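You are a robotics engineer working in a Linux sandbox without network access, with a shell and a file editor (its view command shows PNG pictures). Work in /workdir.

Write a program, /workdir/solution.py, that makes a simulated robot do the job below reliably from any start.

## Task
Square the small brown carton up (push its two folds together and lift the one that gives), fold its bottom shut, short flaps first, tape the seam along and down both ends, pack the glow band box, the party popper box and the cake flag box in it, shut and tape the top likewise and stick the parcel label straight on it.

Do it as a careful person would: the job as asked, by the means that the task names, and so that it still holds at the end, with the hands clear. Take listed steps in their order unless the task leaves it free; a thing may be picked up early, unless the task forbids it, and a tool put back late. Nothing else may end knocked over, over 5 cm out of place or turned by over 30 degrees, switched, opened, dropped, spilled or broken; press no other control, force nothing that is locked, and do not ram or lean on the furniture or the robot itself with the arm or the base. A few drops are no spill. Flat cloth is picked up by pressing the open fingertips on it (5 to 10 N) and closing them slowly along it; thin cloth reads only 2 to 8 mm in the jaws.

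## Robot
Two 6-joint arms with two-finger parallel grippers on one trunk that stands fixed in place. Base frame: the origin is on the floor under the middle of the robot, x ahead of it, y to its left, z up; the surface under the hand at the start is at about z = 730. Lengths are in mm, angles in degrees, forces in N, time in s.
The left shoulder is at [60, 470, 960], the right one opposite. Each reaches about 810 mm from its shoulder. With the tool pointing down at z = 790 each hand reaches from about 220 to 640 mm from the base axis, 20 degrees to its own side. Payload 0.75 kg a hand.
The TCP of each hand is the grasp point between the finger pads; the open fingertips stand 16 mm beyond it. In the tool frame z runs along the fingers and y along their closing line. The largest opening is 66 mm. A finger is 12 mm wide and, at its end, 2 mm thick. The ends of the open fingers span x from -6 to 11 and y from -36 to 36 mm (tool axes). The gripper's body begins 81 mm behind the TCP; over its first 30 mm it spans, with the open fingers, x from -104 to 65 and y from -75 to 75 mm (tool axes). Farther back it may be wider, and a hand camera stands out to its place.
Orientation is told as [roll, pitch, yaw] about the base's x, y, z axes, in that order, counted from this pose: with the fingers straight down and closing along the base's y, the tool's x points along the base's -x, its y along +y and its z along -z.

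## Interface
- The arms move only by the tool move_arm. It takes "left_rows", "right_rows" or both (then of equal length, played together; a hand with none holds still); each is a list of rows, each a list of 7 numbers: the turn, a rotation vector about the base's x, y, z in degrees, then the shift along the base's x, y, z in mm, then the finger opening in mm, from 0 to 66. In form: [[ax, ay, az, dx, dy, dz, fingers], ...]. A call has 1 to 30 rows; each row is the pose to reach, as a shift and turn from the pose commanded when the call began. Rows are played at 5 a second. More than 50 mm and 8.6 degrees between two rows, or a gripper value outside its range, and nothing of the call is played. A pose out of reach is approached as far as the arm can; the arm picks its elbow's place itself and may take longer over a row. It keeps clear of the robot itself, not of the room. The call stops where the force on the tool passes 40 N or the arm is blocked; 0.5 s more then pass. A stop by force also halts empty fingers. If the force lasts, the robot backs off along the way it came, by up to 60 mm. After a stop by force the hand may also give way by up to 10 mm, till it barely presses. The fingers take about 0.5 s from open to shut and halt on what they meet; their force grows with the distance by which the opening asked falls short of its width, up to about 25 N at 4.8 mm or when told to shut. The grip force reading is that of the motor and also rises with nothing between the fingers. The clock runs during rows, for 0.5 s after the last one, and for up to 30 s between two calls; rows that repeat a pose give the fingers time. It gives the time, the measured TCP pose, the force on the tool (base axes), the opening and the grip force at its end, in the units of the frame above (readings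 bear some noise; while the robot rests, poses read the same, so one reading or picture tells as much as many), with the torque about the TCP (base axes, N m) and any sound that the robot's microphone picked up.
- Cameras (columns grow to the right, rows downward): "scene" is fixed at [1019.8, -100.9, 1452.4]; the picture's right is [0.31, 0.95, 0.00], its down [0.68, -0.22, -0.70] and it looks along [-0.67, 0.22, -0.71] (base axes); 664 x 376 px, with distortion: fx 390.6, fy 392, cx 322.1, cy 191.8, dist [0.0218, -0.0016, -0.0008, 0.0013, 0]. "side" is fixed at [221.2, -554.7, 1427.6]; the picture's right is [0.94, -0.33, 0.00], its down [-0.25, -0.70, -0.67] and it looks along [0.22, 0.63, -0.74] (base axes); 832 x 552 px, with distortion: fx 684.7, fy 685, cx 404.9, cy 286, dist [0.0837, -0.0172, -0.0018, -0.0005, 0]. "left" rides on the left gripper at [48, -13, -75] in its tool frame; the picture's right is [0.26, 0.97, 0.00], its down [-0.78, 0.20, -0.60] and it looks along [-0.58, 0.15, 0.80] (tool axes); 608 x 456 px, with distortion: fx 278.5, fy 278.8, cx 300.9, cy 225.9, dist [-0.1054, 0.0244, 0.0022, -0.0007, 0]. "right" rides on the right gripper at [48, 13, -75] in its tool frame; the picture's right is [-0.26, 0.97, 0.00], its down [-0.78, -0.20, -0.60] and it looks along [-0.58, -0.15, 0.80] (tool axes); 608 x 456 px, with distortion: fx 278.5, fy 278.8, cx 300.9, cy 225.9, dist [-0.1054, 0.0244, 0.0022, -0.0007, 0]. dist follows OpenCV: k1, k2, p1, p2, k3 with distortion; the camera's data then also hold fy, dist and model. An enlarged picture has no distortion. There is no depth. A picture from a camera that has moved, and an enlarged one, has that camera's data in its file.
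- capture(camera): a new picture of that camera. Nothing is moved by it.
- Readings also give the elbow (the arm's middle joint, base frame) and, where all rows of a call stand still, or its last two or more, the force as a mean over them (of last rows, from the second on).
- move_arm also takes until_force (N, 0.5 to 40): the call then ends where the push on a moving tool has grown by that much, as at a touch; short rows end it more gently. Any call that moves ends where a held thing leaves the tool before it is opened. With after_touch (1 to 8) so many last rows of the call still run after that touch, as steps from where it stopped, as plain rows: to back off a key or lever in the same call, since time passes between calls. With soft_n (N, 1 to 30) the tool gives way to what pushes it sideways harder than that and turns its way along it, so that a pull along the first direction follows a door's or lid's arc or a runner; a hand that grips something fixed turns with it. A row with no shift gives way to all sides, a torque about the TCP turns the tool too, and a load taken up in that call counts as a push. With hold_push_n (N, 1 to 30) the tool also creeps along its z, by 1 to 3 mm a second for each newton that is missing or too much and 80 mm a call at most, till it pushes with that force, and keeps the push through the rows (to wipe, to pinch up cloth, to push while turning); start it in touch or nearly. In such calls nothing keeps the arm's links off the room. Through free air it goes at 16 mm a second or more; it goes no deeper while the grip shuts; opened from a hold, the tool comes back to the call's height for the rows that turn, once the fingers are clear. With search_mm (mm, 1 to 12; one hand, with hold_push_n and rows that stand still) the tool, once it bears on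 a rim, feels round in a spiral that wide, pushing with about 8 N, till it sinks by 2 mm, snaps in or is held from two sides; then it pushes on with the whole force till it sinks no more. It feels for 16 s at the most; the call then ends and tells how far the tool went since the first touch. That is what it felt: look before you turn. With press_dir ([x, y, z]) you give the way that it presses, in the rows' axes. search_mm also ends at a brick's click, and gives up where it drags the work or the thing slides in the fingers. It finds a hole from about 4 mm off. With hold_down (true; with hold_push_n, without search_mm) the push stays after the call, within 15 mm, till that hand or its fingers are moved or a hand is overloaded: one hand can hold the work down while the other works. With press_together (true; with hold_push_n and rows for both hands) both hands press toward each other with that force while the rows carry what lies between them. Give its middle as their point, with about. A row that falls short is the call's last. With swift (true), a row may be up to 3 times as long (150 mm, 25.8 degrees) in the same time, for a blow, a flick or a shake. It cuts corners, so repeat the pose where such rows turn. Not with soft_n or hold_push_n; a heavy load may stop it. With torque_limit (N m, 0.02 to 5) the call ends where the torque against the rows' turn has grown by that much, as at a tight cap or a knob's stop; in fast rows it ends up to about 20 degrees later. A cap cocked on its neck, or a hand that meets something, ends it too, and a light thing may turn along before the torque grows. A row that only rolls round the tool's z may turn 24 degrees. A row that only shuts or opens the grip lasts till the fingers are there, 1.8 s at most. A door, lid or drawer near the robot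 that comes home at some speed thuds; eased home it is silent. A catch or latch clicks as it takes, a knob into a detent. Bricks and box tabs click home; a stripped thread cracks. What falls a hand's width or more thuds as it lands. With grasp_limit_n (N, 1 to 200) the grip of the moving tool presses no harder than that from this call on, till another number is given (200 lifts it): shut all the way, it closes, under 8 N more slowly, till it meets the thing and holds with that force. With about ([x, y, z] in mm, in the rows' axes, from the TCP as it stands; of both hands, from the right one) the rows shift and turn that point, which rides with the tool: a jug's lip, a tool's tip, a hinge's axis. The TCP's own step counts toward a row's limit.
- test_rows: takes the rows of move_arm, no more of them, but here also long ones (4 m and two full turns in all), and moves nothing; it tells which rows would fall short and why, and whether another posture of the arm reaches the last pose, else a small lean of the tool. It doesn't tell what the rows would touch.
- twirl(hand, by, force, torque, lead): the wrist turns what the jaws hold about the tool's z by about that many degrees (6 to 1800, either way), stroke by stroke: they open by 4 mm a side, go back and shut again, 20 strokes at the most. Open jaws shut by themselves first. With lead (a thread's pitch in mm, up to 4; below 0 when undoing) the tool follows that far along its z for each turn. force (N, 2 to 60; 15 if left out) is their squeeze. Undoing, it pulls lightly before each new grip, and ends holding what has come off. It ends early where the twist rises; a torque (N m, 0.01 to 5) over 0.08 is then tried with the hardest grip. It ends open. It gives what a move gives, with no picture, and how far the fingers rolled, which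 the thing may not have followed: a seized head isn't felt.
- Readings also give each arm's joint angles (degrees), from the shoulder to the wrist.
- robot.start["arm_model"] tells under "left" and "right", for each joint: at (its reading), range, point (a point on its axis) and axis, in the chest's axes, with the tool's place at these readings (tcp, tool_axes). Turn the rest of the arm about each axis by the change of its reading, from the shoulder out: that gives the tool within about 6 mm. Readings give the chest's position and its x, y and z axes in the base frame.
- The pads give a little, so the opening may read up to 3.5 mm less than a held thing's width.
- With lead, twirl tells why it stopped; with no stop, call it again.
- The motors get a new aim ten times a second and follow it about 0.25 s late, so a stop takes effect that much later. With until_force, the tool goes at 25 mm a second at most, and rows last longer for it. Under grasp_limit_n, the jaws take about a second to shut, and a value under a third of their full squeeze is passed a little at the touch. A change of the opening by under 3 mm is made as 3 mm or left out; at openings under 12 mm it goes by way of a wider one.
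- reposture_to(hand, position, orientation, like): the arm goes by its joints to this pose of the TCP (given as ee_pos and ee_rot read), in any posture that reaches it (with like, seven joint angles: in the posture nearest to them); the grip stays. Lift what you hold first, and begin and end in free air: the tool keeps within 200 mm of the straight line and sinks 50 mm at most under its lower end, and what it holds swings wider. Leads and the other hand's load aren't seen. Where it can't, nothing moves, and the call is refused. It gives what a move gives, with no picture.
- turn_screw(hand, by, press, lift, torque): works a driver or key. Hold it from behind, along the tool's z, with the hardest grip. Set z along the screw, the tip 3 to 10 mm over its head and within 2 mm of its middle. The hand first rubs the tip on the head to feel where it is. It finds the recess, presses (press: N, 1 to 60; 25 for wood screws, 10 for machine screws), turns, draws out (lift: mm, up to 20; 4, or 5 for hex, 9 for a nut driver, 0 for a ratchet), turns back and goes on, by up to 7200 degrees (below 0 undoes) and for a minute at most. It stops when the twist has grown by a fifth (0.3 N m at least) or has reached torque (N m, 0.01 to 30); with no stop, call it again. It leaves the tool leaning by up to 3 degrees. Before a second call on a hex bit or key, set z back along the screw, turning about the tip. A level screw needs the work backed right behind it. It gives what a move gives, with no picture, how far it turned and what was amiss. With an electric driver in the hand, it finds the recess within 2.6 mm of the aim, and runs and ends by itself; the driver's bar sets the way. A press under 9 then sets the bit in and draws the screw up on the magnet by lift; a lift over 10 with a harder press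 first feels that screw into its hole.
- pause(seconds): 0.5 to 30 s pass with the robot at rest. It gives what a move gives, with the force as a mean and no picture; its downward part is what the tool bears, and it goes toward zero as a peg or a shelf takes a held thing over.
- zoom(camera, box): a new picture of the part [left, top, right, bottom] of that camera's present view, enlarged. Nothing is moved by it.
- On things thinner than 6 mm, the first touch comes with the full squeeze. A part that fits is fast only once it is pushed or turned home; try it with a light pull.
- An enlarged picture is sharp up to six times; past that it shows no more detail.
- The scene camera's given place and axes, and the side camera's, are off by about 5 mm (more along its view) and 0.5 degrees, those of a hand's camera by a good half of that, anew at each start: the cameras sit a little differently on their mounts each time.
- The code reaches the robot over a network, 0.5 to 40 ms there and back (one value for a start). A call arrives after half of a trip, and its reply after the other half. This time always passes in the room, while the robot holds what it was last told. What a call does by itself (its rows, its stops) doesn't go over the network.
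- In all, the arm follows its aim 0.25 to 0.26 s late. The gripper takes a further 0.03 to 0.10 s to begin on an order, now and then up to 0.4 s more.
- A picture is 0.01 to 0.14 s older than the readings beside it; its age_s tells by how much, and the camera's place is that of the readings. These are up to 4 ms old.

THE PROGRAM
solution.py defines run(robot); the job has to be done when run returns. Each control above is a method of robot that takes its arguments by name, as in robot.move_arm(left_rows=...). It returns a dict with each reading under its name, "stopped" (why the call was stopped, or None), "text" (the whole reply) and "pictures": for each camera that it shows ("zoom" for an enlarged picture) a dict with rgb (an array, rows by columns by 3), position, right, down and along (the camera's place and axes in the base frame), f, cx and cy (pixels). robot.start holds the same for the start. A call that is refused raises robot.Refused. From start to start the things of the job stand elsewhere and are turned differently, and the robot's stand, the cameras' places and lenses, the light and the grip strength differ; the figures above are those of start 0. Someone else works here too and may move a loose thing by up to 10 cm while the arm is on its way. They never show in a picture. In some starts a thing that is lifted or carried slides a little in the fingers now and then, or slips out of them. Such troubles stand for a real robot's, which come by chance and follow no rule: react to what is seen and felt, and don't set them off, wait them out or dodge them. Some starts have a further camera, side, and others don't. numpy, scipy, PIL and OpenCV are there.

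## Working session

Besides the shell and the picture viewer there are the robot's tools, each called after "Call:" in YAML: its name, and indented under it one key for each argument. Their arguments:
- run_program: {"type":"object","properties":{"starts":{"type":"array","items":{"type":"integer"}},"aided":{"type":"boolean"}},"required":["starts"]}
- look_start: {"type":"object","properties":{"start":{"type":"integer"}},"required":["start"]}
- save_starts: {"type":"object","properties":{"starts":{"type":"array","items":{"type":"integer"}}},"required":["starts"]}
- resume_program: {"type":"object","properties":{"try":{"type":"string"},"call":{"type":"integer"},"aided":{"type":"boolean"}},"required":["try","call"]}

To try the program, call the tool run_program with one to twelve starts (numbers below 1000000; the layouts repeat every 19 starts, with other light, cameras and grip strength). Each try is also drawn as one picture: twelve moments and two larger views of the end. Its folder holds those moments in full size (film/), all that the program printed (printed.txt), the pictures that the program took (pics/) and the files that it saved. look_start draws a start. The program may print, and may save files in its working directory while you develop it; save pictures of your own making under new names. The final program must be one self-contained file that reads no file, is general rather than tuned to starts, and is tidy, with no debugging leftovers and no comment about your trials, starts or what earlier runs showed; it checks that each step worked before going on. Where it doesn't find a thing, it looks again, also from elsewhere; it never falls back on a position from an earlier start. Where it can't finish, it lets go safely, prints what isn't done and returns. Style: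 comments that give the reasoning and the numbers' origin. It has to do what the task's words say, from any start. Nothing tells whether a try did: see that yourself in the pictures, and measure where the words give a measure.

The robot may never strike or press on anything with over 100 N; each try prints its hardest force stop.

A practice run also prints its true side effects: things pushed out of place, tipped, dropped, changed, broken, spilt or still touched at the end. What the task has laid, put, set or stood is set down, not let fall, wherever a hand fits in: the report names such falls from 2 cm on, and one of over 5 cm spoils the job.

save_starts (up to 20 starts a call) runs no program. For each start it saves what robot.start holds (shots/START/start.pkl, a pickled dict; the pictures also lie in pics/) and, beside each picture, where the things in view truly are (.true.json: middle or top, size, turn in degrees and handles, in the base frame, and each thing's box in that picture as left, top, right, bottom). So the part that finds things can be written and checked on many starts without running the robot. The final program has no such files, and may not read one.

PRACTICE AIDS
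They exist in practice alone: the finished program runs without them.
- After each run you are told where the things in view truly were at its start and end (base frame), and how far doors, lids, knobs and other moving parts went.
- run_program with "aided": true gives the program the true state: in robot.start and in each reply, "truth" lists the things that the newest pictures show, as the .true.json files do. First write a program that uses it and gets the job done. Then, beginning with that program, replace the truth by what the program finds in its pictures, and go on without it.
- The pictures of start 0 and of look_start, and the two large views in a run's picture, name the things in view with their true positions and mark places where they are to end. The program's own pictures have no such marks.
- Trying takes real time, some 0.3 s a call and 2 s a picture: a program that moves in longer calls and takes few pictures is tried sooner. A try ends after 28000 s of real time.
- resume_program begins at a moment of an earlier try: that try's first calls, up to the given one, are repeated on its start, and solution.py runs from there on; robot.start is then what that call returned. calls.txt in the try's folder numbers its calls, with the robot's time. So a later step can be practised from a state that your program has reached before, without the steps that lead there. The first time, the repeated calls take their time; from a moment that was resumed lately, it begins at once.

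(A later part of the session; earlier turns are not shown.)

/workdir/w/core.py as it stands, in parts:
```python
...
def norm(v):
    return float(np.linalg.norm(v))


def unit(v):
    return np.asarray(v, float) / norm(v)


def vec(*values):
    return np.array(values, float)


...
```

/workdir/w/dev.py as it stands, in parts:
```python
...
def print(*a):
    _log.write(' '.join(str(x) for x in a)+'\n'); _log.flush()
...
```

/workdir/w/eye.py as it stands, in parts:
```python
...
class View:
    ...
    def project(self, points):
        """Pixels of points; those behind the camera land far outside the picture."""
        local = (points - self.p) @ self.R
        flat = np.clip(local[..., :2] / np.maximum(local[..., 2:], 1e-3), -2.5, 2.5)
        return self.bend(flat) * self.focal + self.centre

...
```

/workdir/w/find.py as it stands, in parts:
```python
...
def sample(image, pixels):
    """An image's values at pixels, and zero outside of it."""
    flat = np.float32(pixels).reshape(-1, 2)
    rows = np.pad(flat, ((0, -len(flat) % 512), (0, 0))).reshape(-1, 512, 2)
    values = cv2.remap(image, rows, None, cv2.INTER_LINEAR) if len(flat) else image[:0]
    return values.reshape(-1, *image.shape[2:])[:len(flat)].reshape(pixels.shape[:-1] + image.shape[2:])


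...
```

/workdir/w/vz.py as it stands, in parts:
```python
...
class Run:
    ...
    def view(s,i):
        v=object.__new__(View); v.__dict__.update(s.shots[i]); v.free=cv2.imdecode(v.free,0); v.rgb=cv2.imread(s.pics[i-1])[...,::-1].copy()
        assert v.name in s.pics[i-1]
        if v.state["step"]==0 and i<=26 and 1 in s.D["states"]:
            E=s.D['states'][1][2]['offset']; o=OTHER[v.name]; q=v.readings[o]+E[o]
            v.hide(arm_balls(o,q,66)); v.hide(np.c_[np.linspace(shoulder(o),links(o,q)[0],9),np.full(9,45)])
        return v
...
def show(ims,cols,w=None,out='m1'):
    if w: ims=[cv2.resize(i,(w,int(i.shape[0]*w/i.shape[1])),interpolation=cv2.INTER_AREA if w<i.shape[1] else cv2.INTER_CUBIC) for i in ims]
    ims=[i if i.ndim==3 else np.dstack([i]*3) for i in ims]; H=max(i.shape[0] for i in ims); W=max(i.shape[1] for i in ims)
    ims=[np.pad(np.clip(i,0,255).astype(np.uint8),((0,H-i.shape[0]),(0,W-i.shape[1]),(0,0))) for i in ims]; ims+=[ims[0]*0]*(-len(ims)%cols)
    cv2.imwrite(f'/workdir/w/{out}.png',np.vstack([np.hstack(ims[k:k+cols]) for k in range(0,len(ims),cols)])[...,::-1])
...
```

View /workdir/w/m1.png

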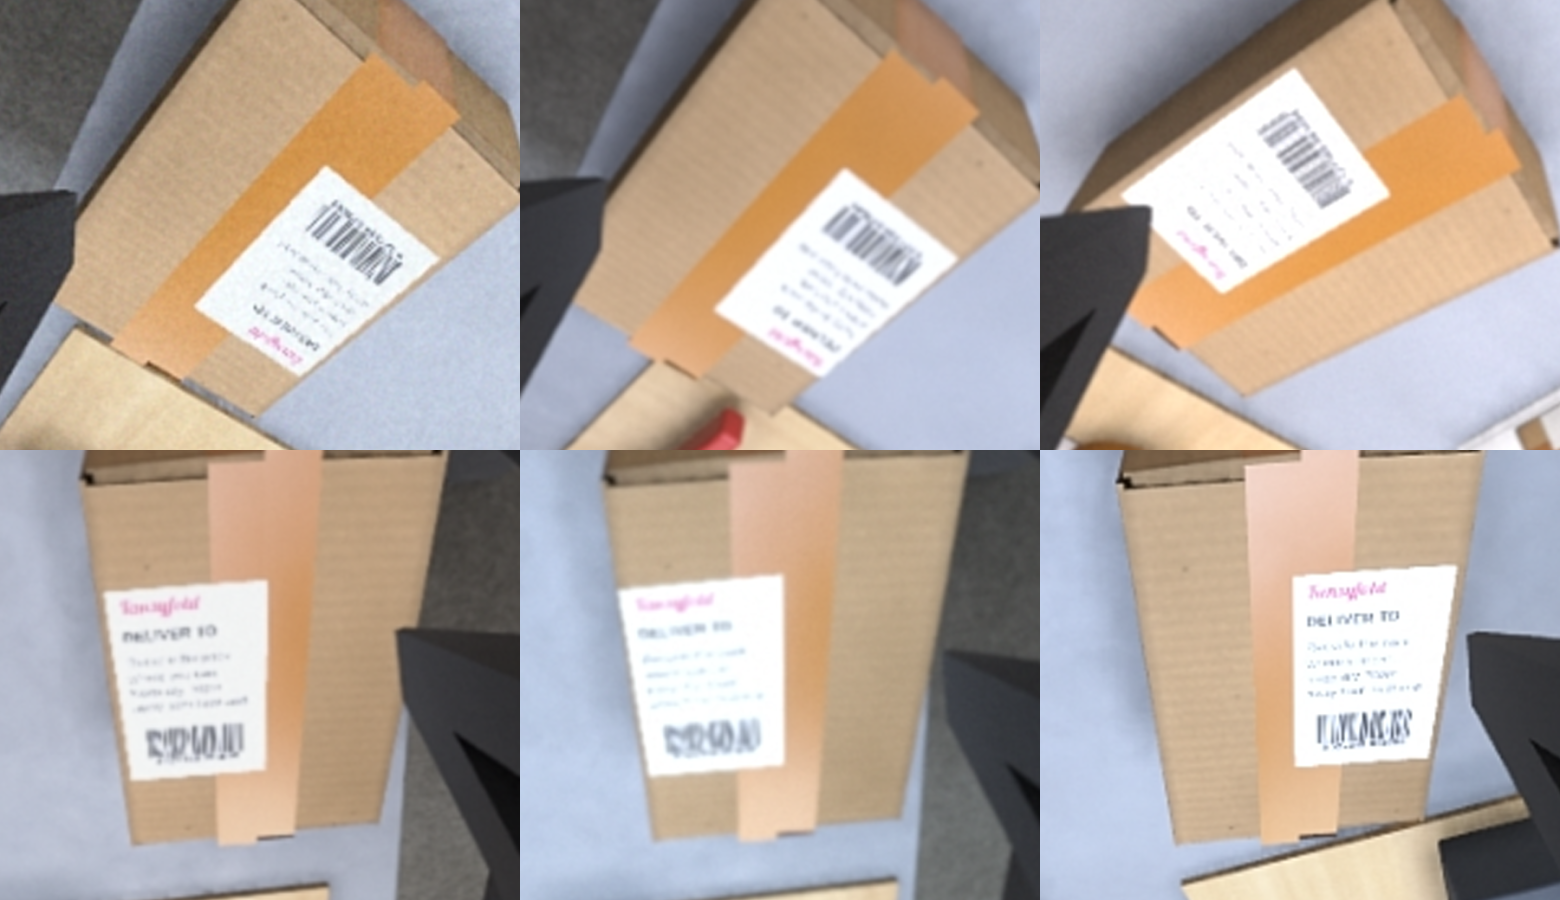

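```bash
cd /workdir/w; cat > t20.py <<'E'
exec(open('/workdir/w/vz.py').read())
R=Run('085_start35'); best=[]
c=vec(680,0,840)
for i,s in R.shots.items():
    if i>60: break
    v=R.view(i); px=v.project(c+np.array([(0,-150,0),(0,150,0),(30,0,90),(-30,0,-90)]))
    if (sample(v.free,px)>0).all(): best.append((norm(v.p-c),i))
print(sorted(best)[:6]); ims=[]
for _,i in sorted(best)[:2]:
    v=R.view(i); g=np.stack(np.meshgrid(np.linspace(150,-150,700),np.linspace(-230,230,900),indexing='ij'),-1)
    P=c+g[...,:1]*unit(vec(.35,0,1))+g[...,1:]*-Y; ims.append(sample(v.rgb,v.project(P)))
show(ims,2,800)
E
timeout 300 python3 t20.py; ls ../runs/004*/pics ../runs/016*/pics | grep -c zoom
```

```text
[(488.17182856657104, 14), (494.2407343161184, 13), (587.6912539845002, 16), (595.2376724983088, 15)]
16
```

View /workdir/w/m1.png

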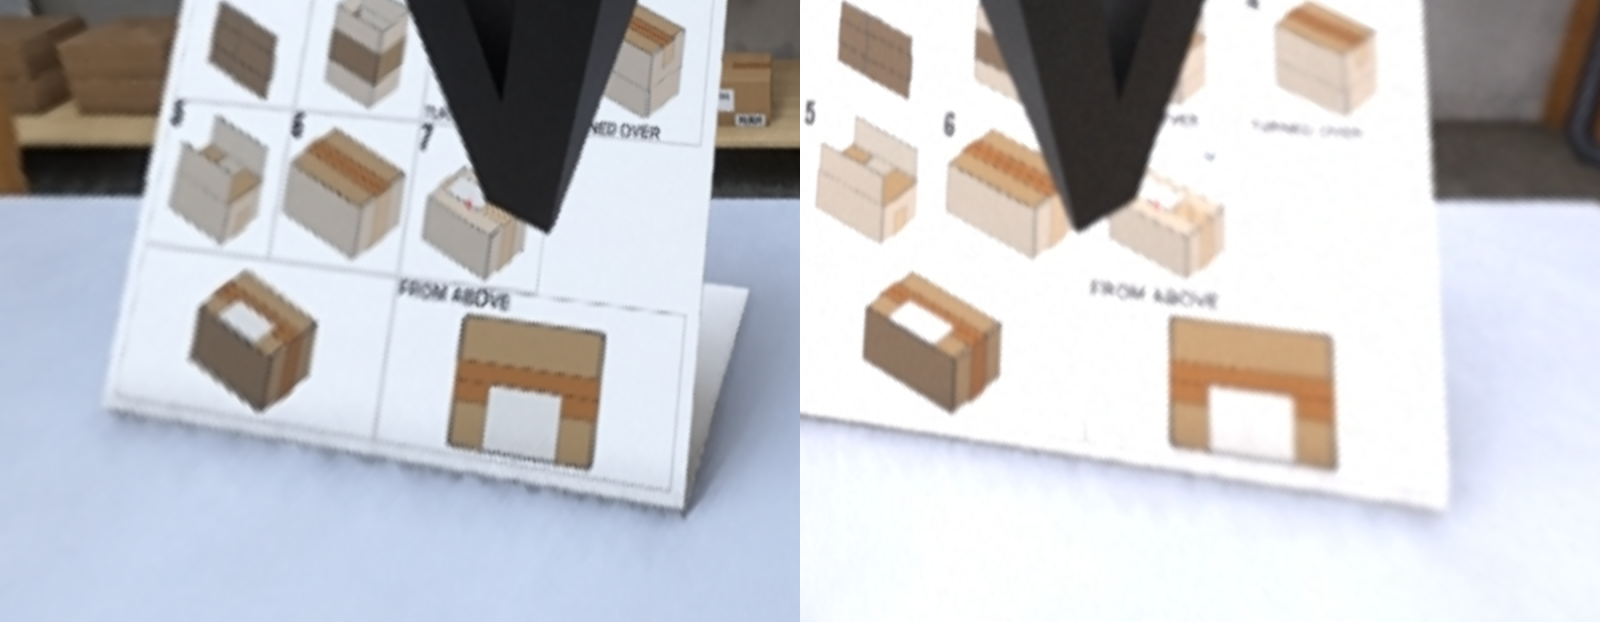

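```bash
cd /workdir/runs; for k in 1 2 3 4 8 9 12 13 14 17; do echo "-- $k"; for r in 085_start{19,20,21,24,25,29,35}; do awk -v k=$k '$1=="=="{on=($2==k)} on&&/carton v/{l=$0} END{if(l){sub(/^#[0-9]+ carton v[0-9]+ /,"",l); sub(/true \[[^]]*\] az [0-9.]* /,"",l); print "  " l}}' $r/log.txt; done; done | cut -c1-90; cat ../w/dry2.py
```

```text
-- 1
  [362.9,-11.6] az 86.3 sh 87 [0,0,0,0] r0.56 | sh 87 [0,0,0,0] 
  [424.8,-8.6] az 88.6 sh 86 [0,0,0,0] r0.54 | sh 87 [0,0,0,0] 
  [367,-4.9] az 85.9 sh 86 [0,0,0,0] r0.55 | sh 86 [0,0,0,0] 
  [458.8,-17.3] az 90.5 sh 84 [0,0,0,0] r0.49 | sh 84 [0,0,0,0] 
  [402.2,-5.2] az 72.1 sh 86 [0,0,0,0] r0.55 | sh 86 [0,0,0,0] 
  [373.1,-38] az 99.6 sh 86 [0,0,0,0] r0.48 | sh 87 [0,0,0,0] 
  [446.1,-33.4] az 80.1 sh 88 [0,0,0,0] r0.52 | sh 87 [0,0,0,0] 
-- 2
  [334.6,0.2] az 81.9 sh 88 [2,0,0,-3] r0.49 | sh 88 [0,0,-0,0] 
  [333.3,0.8] az 81.3 sh 89 [2,0,0,-2] r0.50 | sh 89 [0,0,-0,0] 
  [335.8,-0.4] az 81.7 sh 89 [2,0,0,0] r0.50 | sh 89 [0,0,0,0] 
  [331.1,1.4] az 82.1 sh 88 [2,0,2,0] r0.50 | sh 88 [0,0,0,0] 
  [331.7,-0.1] az 78.4 sh 93 [2,0,2,0] r0.48 | sh 93 [0,0,-0,0] 
  [334.7,2.7] az 81.1 sh 89 [2,0,-2,-2] r0.48 | sh 89 [0,0,0,0] 
  [331.2,0.7] az 81.2 sh 89 [2,0,0,-2] r0.49 | sh 90 [0,0,-0,0] 
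-- 3
  [334,0.3] az 82.0 sh 88 [67,0,17,-3] r0.50 | sh 88 [68,0,67,0] 
  [333,0.3] az 81.5 sh 89 [70,0,67,-2] r0.51 | sh 89 [69,0,65,0] 
  [335.4,-0.8] az 81.8 sh 89 [70,0,68,0] r0.52 | sh 89 [70,0,67,0] 
  [332.2,2.8] az 82.9 sh 87 [68,0,67,-2] r0.48 | sh 88 [69,0,66,0] 
  [331.2,3.1] az 79.4 sh 89 [70,0,67,-2] r0.47 | sh 90 [71,0,68,0] 
  [334.9,1.8] az 81.0 sh 89 [68,0,67,-2] r0.48 | sh 88 [68,0,66,0] 
  [331.6,0.7] az 81.5 sh 89 [67,0,67,0] r0.50 | sh 89 [66,0,65,0] 
-- 4
  [353.8,-2.4] az 83.2 sh 88 [90,88,90,88] r0.65 | sh 88 [90,90,90,90] 
  [352.3,-4.3] az 82.9 sh 89 [90,90,90,90] r0.64 | sh 89 [90,90,90,90] 
  [360.5,-8.6] az 82.2 sh 88 [90,88,90,88] r0.66 | sh 88 [90,90,90,90] 
  [361,-0.1] az 83.6 sh 88 [90,85,90,87] r0.61 | sh 88 [90,90,90,90] 
  [353,0.8] az 81.8 sh 88 [90,88,90,88] r0.61 | sh 88 [90,90,90,90] 
  [356.9,-4.8] az 81.4 sh 89 [90,90,90,90] r0.64 | sh 88 [90,90,90,90] 
  [364,-5.7] az 83.3 sh 88 [90,90,90,90] r0.61 | sh 88 [90,90,90,90] 
-- 8
  [360.5,3] az 84.8 sh 90 [0,0,0,-2] r0.47 | sh 92 [-0,-0,0,0] 
  [360.2,-0.6] az 84.8 sh 90 [0,0,0,0] r0.50 | sh 91 [0,-1,-0,1] 
  [360.6,-0.4] az 84.4 sh 90 [0,3,0,-2] r0.49 | sh 92 [-0,3,-0,0] 
  [359.1,0.8] az 84.8 sh 90 [0,0,0,0] r0.48 | sh 92 [-1,-0,-1,0] 
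  [359.9,3.3] az 84.4 sh 90 [2,-2,-2,0] r0.49 | sh 92 [-0,-1,0,1] 
  [363.2,-0] az 83.7 sh 90 [2,0,0,0] r0.47 | sh 92 [-0,-1,1,1] 
-- 9
  [360.5,0.3] az 82.0 sh 90 [2,-8,0,-10] r0.48 | sh 92 [-0,-8,0,-8] 
  [361.3,-3.6] az 82.3 sh 90 [0,-8,0,-10] r0.51 | sh 91 [0,-8,-0,-8] 
  [361.7,-2.5] az 82.4 sh 90 [2,-8,0,-8] r0.52 | sh 92 [-0,-8,-0,-8] 
  [359,0.7] az 81.2 sh 90 [0,-10,0,-10] r0.50 | sh 92 [-1,-9,-1,-9] 
  [361.3,0.1] az 81.6 sh 90 [2,-10,0,-10] r0.48 | sh 92 [-0,-8,0,-8] 
  [362.9,-2.4] az 80.9 sh 90 [2,-8,0,-8] r0.49 | sh 92 [-0,-8,1,-7] 
-- 12
  [359.5,-1.2] az 82.4 sh 90 [0,-8,-2,-8] r0.38 | sh 92 [-0,-8,0,-8] 
  [358.5,-4.7] az 81.5 sh 90 [0,-7,0,-10] r0.41 | sh 92 [-0,-8,-0,-8] 2s
  [353.1,1.8] az 79.6 sh 90 [-2,-8,0,-10] r0.40 | sh 92 [-1,-9,-1,-9] 2s
  [360.9,-5] az 80.4 sh 90 [0,-7,0,-10] r0.39 | sh 92 [-0,-8,1,-8] 
-- 13
  [359.6,-0.8] az 82.7 sh 90 [63,-8,65,-10] r0.48 | sh 92 [64,-8,64,-8] 
  [358.7,-3.6] az 82.1 sh 90 [65,-8,65,-8] r0.55 | sh 92 [64,-8,62,-8] 
  [352.4,3.5] az 79.8 sh 90 [65,-10,62,-10] r0.51 | sh 92 [66,-9,61,-9] 
  [360.5,-3.4] az 80.9 sh 90 [65,-8,65,-8] r0.50 | sh 92 [63,-8,63,-8] 
-- 14
  [370.2,1.5] az 85.1 sh 90 [90,88,90,90] r0.61 | sh 92 [90,90,90,90] 
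  [372,-8.6] az 83.0 sh 90 [90,90,90,88] r0.59 | sh 92 [90,90,90,90] 
  [359.9,3] az 81.1 sh 90 [90,90,90,88] r0.59 | sh 92 [90,90,90,90] 
  [376.1,-7.1] az 81.5 sh 90 [90,90,90,88] r0.56 | sh 93 [90,90,90,90] 
-- 17
  [353.1,2.1] az 83.5 sh 90 [90,90,90,90] r0.44 | sh 92 [90,90,90,90] 
  [352.1,2] az 83.8 sh 90 [90,90,90,90] r0.48 | sh 92 [90,90,90,90] 
  [350.2,1.7] az 83.8 sh 90 [90,90,90,90] r0.44 | sh 93 [90,90,90,90] 
  [352.5,1.1] az 83.5 sh 90 [90,90,90,90] r0.42 | sh 93 [90,90,90,90] 
"""kinematic dry run: python3 w/dry2.py [-v] starts..."""
import sys,pickle,os,numpy as np,time
os.chdir('/tmp'); src=open('/workdir/solution.py').read(); sys.path.insert(0,'/workdir/w'); import lay
from scipy.spatial.transform import Rotation as Ro
def dry(n,verbose):
    G={}; exec(compile(src,'solution.py','exec'),G); G['DRY']=True; G['DRY_OTHERS']=[G['Block']((335 if n in(5,6,9,16,7,10) else 410,640,760),np.eye(3),(220,220,60)),G['Block']((670,0,760),np.eye(3),(100,400,60))]; G['RESUME']=None; G['UNTIL']=99; out=[]; HANDS=G['HANDS']
    G['log']=lambda *a:(print(*a) if verbose else out.append(' '.join(map(str,a))) if a[0] in('FAILED','!') else None)
    G['Rig'].fit=lambda s,v:dict(left=999,right=999); G['Arms'].gauge=lambda s:None; G['View'].hide=lambda s,b:None
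    class R:
        class Refused(Exception): pass
        def __init__(s):
            s.start=pickle.load(open(f'/workdir/shots/{n}/start.pkl','rb')); s.start['truth']=[dict(t) for t in lay.things(n).values()]
            s.q={h:np.delete(np.array(s.start[h+'_joint angles'],float),2) for h in HANDS}; s.rows=0; s.w=dict(left=66,right=66)
        def rep(s):
            r=dict(s.start,stopped=None,text='heard: rip, rip',truth=[])
            for h,q in s.q.items():
                p,T=G['forward'](h,q); r.update({h+'_ee_pos':p,h+'_ee_rot':Ro.from_matrix(T@G['DOWN']).as_euler('xyz',degrees=True),h+'_joint angles':np.insert(q,2,0),h+'_width':s.w[h]})
            return r
        def move_arm(s,**k): s.rows+=len(k.get('left_rows') or k['right_rows'])+2.5; return s.rep()
        def reposture_to(s,hand,like,**k): s.q[hand]=np.delete(like,2); return s.rep()
        def capture(s,camera):
            pic=dict(s.start['pictures'][camera]); q0=np.delete(np.array(s.start[camera+'_joint angles'],float),2); p0,R0=G['forward'](camera,q0); p,R=G['forward'](camera,s.q[camera])
            pic['position']=p+R@R0.T@(pic['position']-p0)
            for a in('right','down','along'): pic[a]=R@R0.T@pic[a]
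            return dict(pictures={camera:pic},truth=[])
    r=R(); A=G['Arms']; play=A.play; seen={}
    def p2(self,rows,**k):
        f=sys._getframe(1)
        while f.f_code.co_name in('play','move','go','shift','travel','approach','watch','settle'): f=f.f_back
        tag=f'{self.step}:{f.f_code.co_name}:{f.f_lineno}'; worst={}
        for x in rows:
            Bs={h:G['arm_balls'](h,x[h][0] if h in x else self.aim[h],x[h][1] if h in x else self.grip[h],self.load[h]) for h in HANDS}
            D={'hands':G['apart'](Bs['left'],Bs['right'])}
            for h in x:
                q=x[h][0]; D[h[0]+' q4']=abs(q[4])-4; D[h[0]+' joints']=G['margin'](q)*2; D[h[0]+' reach']=590-G['norm'](G['links'](h,q)[1]-G['shoulder'](h))
                for name,bl in self.room.items():
                    own=name in('table','carton') or self.step>0 and f.f_code.co_name in('pack','take_gun','put_gun','label','drag') and (name in self.steps()[self.step][0] or 'gun' in name and 'gun' in f.f_code.co_name or name=='label feeder' and f.f_code.co_name=='label' or 'board' in name and f.f_code.co_name=='pack')
                    if bl and not own: D[h[0]+' '+name]=G['gaps'](Bs[h],bl).min()
            for a,d in D.items(): worst[a]=min(worst.get(a,1e9),d)
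        bad={a:round(d) for a,d in worst.items() if d<8}
        if bad: G['log']('!',tag,bad)
        for h in rows[0]:
            r.q[h]=rows[-1][h][0]-self.offset[h]; g=rows[-1][h][1]; st=self.steps()[self.step][0]
            r.w[h]=max(g,22 if 'tap' in st and h=='right' else next((v[1] for a,v in G['BOXES'].items() if a in st),0))
        return play(self,rows,**k)
    A.play=p2; t=time.time(); lp=G['Packer'].label_plan
    def lp2(self,l): x=lp(self,l); G['log']('!','label',x[0],x[1],G['tell'](x[2])[:18],self.laying(x[2],x[0])); return x
    G['Packer'].label_plan=lp2; po=G['Packer'].push_open
    def po2(self,plan,h): G['log']('!','square',G['tell'](plan.carton)[:22],plan.slide,round(self.squaring_room(plan))); return po(self,plan,h)
    G['Packer'].push_open=po2
    G['run'](r); return f'{n}: calls {G["S"].n} pics {G["S"].shots} robot {r.rows/5:.0f}s cpu {time.time()-t:.0f}s\n   '+'\n   '.join(out)
if __name__=='__main__':
    v='-v' in sys.argv; ns=[int(a) for a in sys.argv[1:] if a!='-v'] or range(19)
    from multiprocessing import Pool
    for s in Pool(2).starmap(dry,[(n,v) for n in ns]): print(s)
```

```bash
cd /workdir; ls w; wc -l w/core.py w/room.py w/eye.py w/find.py w/job.py w/dev2.py; cat w/mk2.sh
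```

```text
an1.py
an2.py
an3.py
an4.py
an5.py
an6.py
an7.py
base.py
bot.py
col.py
core.py
design.py
dev.py
dev2.py
dry.py
dry.sh
dry2.py
e1.py
e10.py
e11.py
e12.py
e13.py
e14.py
e15.py
e16.py
e17.py
e18.py
e19.py
e2.py
e20.py
e21.py
e22.py
e23.py
e24.py
e25.py
e26.py
e27.py
e28.py
e29.py
e3.py
e30.py
e31.py
e32.py
e33.py
e34.py
e35.py
e36.py
e37.py
e38.py
e39.py
e4.py
e40.py
e41.py
e42.py
e43.py
e44.py
e45.py
e46.py
e5.py
e6.py
e7.py
e8.py
e9.py
ed.py
eye.py
find.py
fl.py
gl.py
gunlib.py
job.py
last.sh
lay.py
m1.png
m2.png
mk.sh
mk2.sh
mont.py
ortho.py
pk.py
rep.sh
rg.py
rl.py
room.py
sfm.py
sh.py
t1.py
t10.py
t11.py
t12.py
t13.py
t14.py
t15.py
t16.py
t17.py
t18.py
t19.py
t2.py
t20.py
t3.py
t4.py
t5.py
t6.py
t7.py
t8.py
t9.py
tp.py
vz.py
x1.py
   331 w/core.py
   264 w/room.py
   190 w/eye.py
   388 w/find.py
   776 w/job.py
   164 w/dev2.py
  2113 total
#!/bin/sh
# w/mk2.sh 'python line' : dev build
cd /workdir; cat w/core.py w/room.py w/eye.py $(ls w/find.py 2>/dev/null) w/job.py w/dev2.py > solution.py; echo "$1" >> solution.py; python3 -c "import ast;ast.parse(open('solution.py').read())"
```

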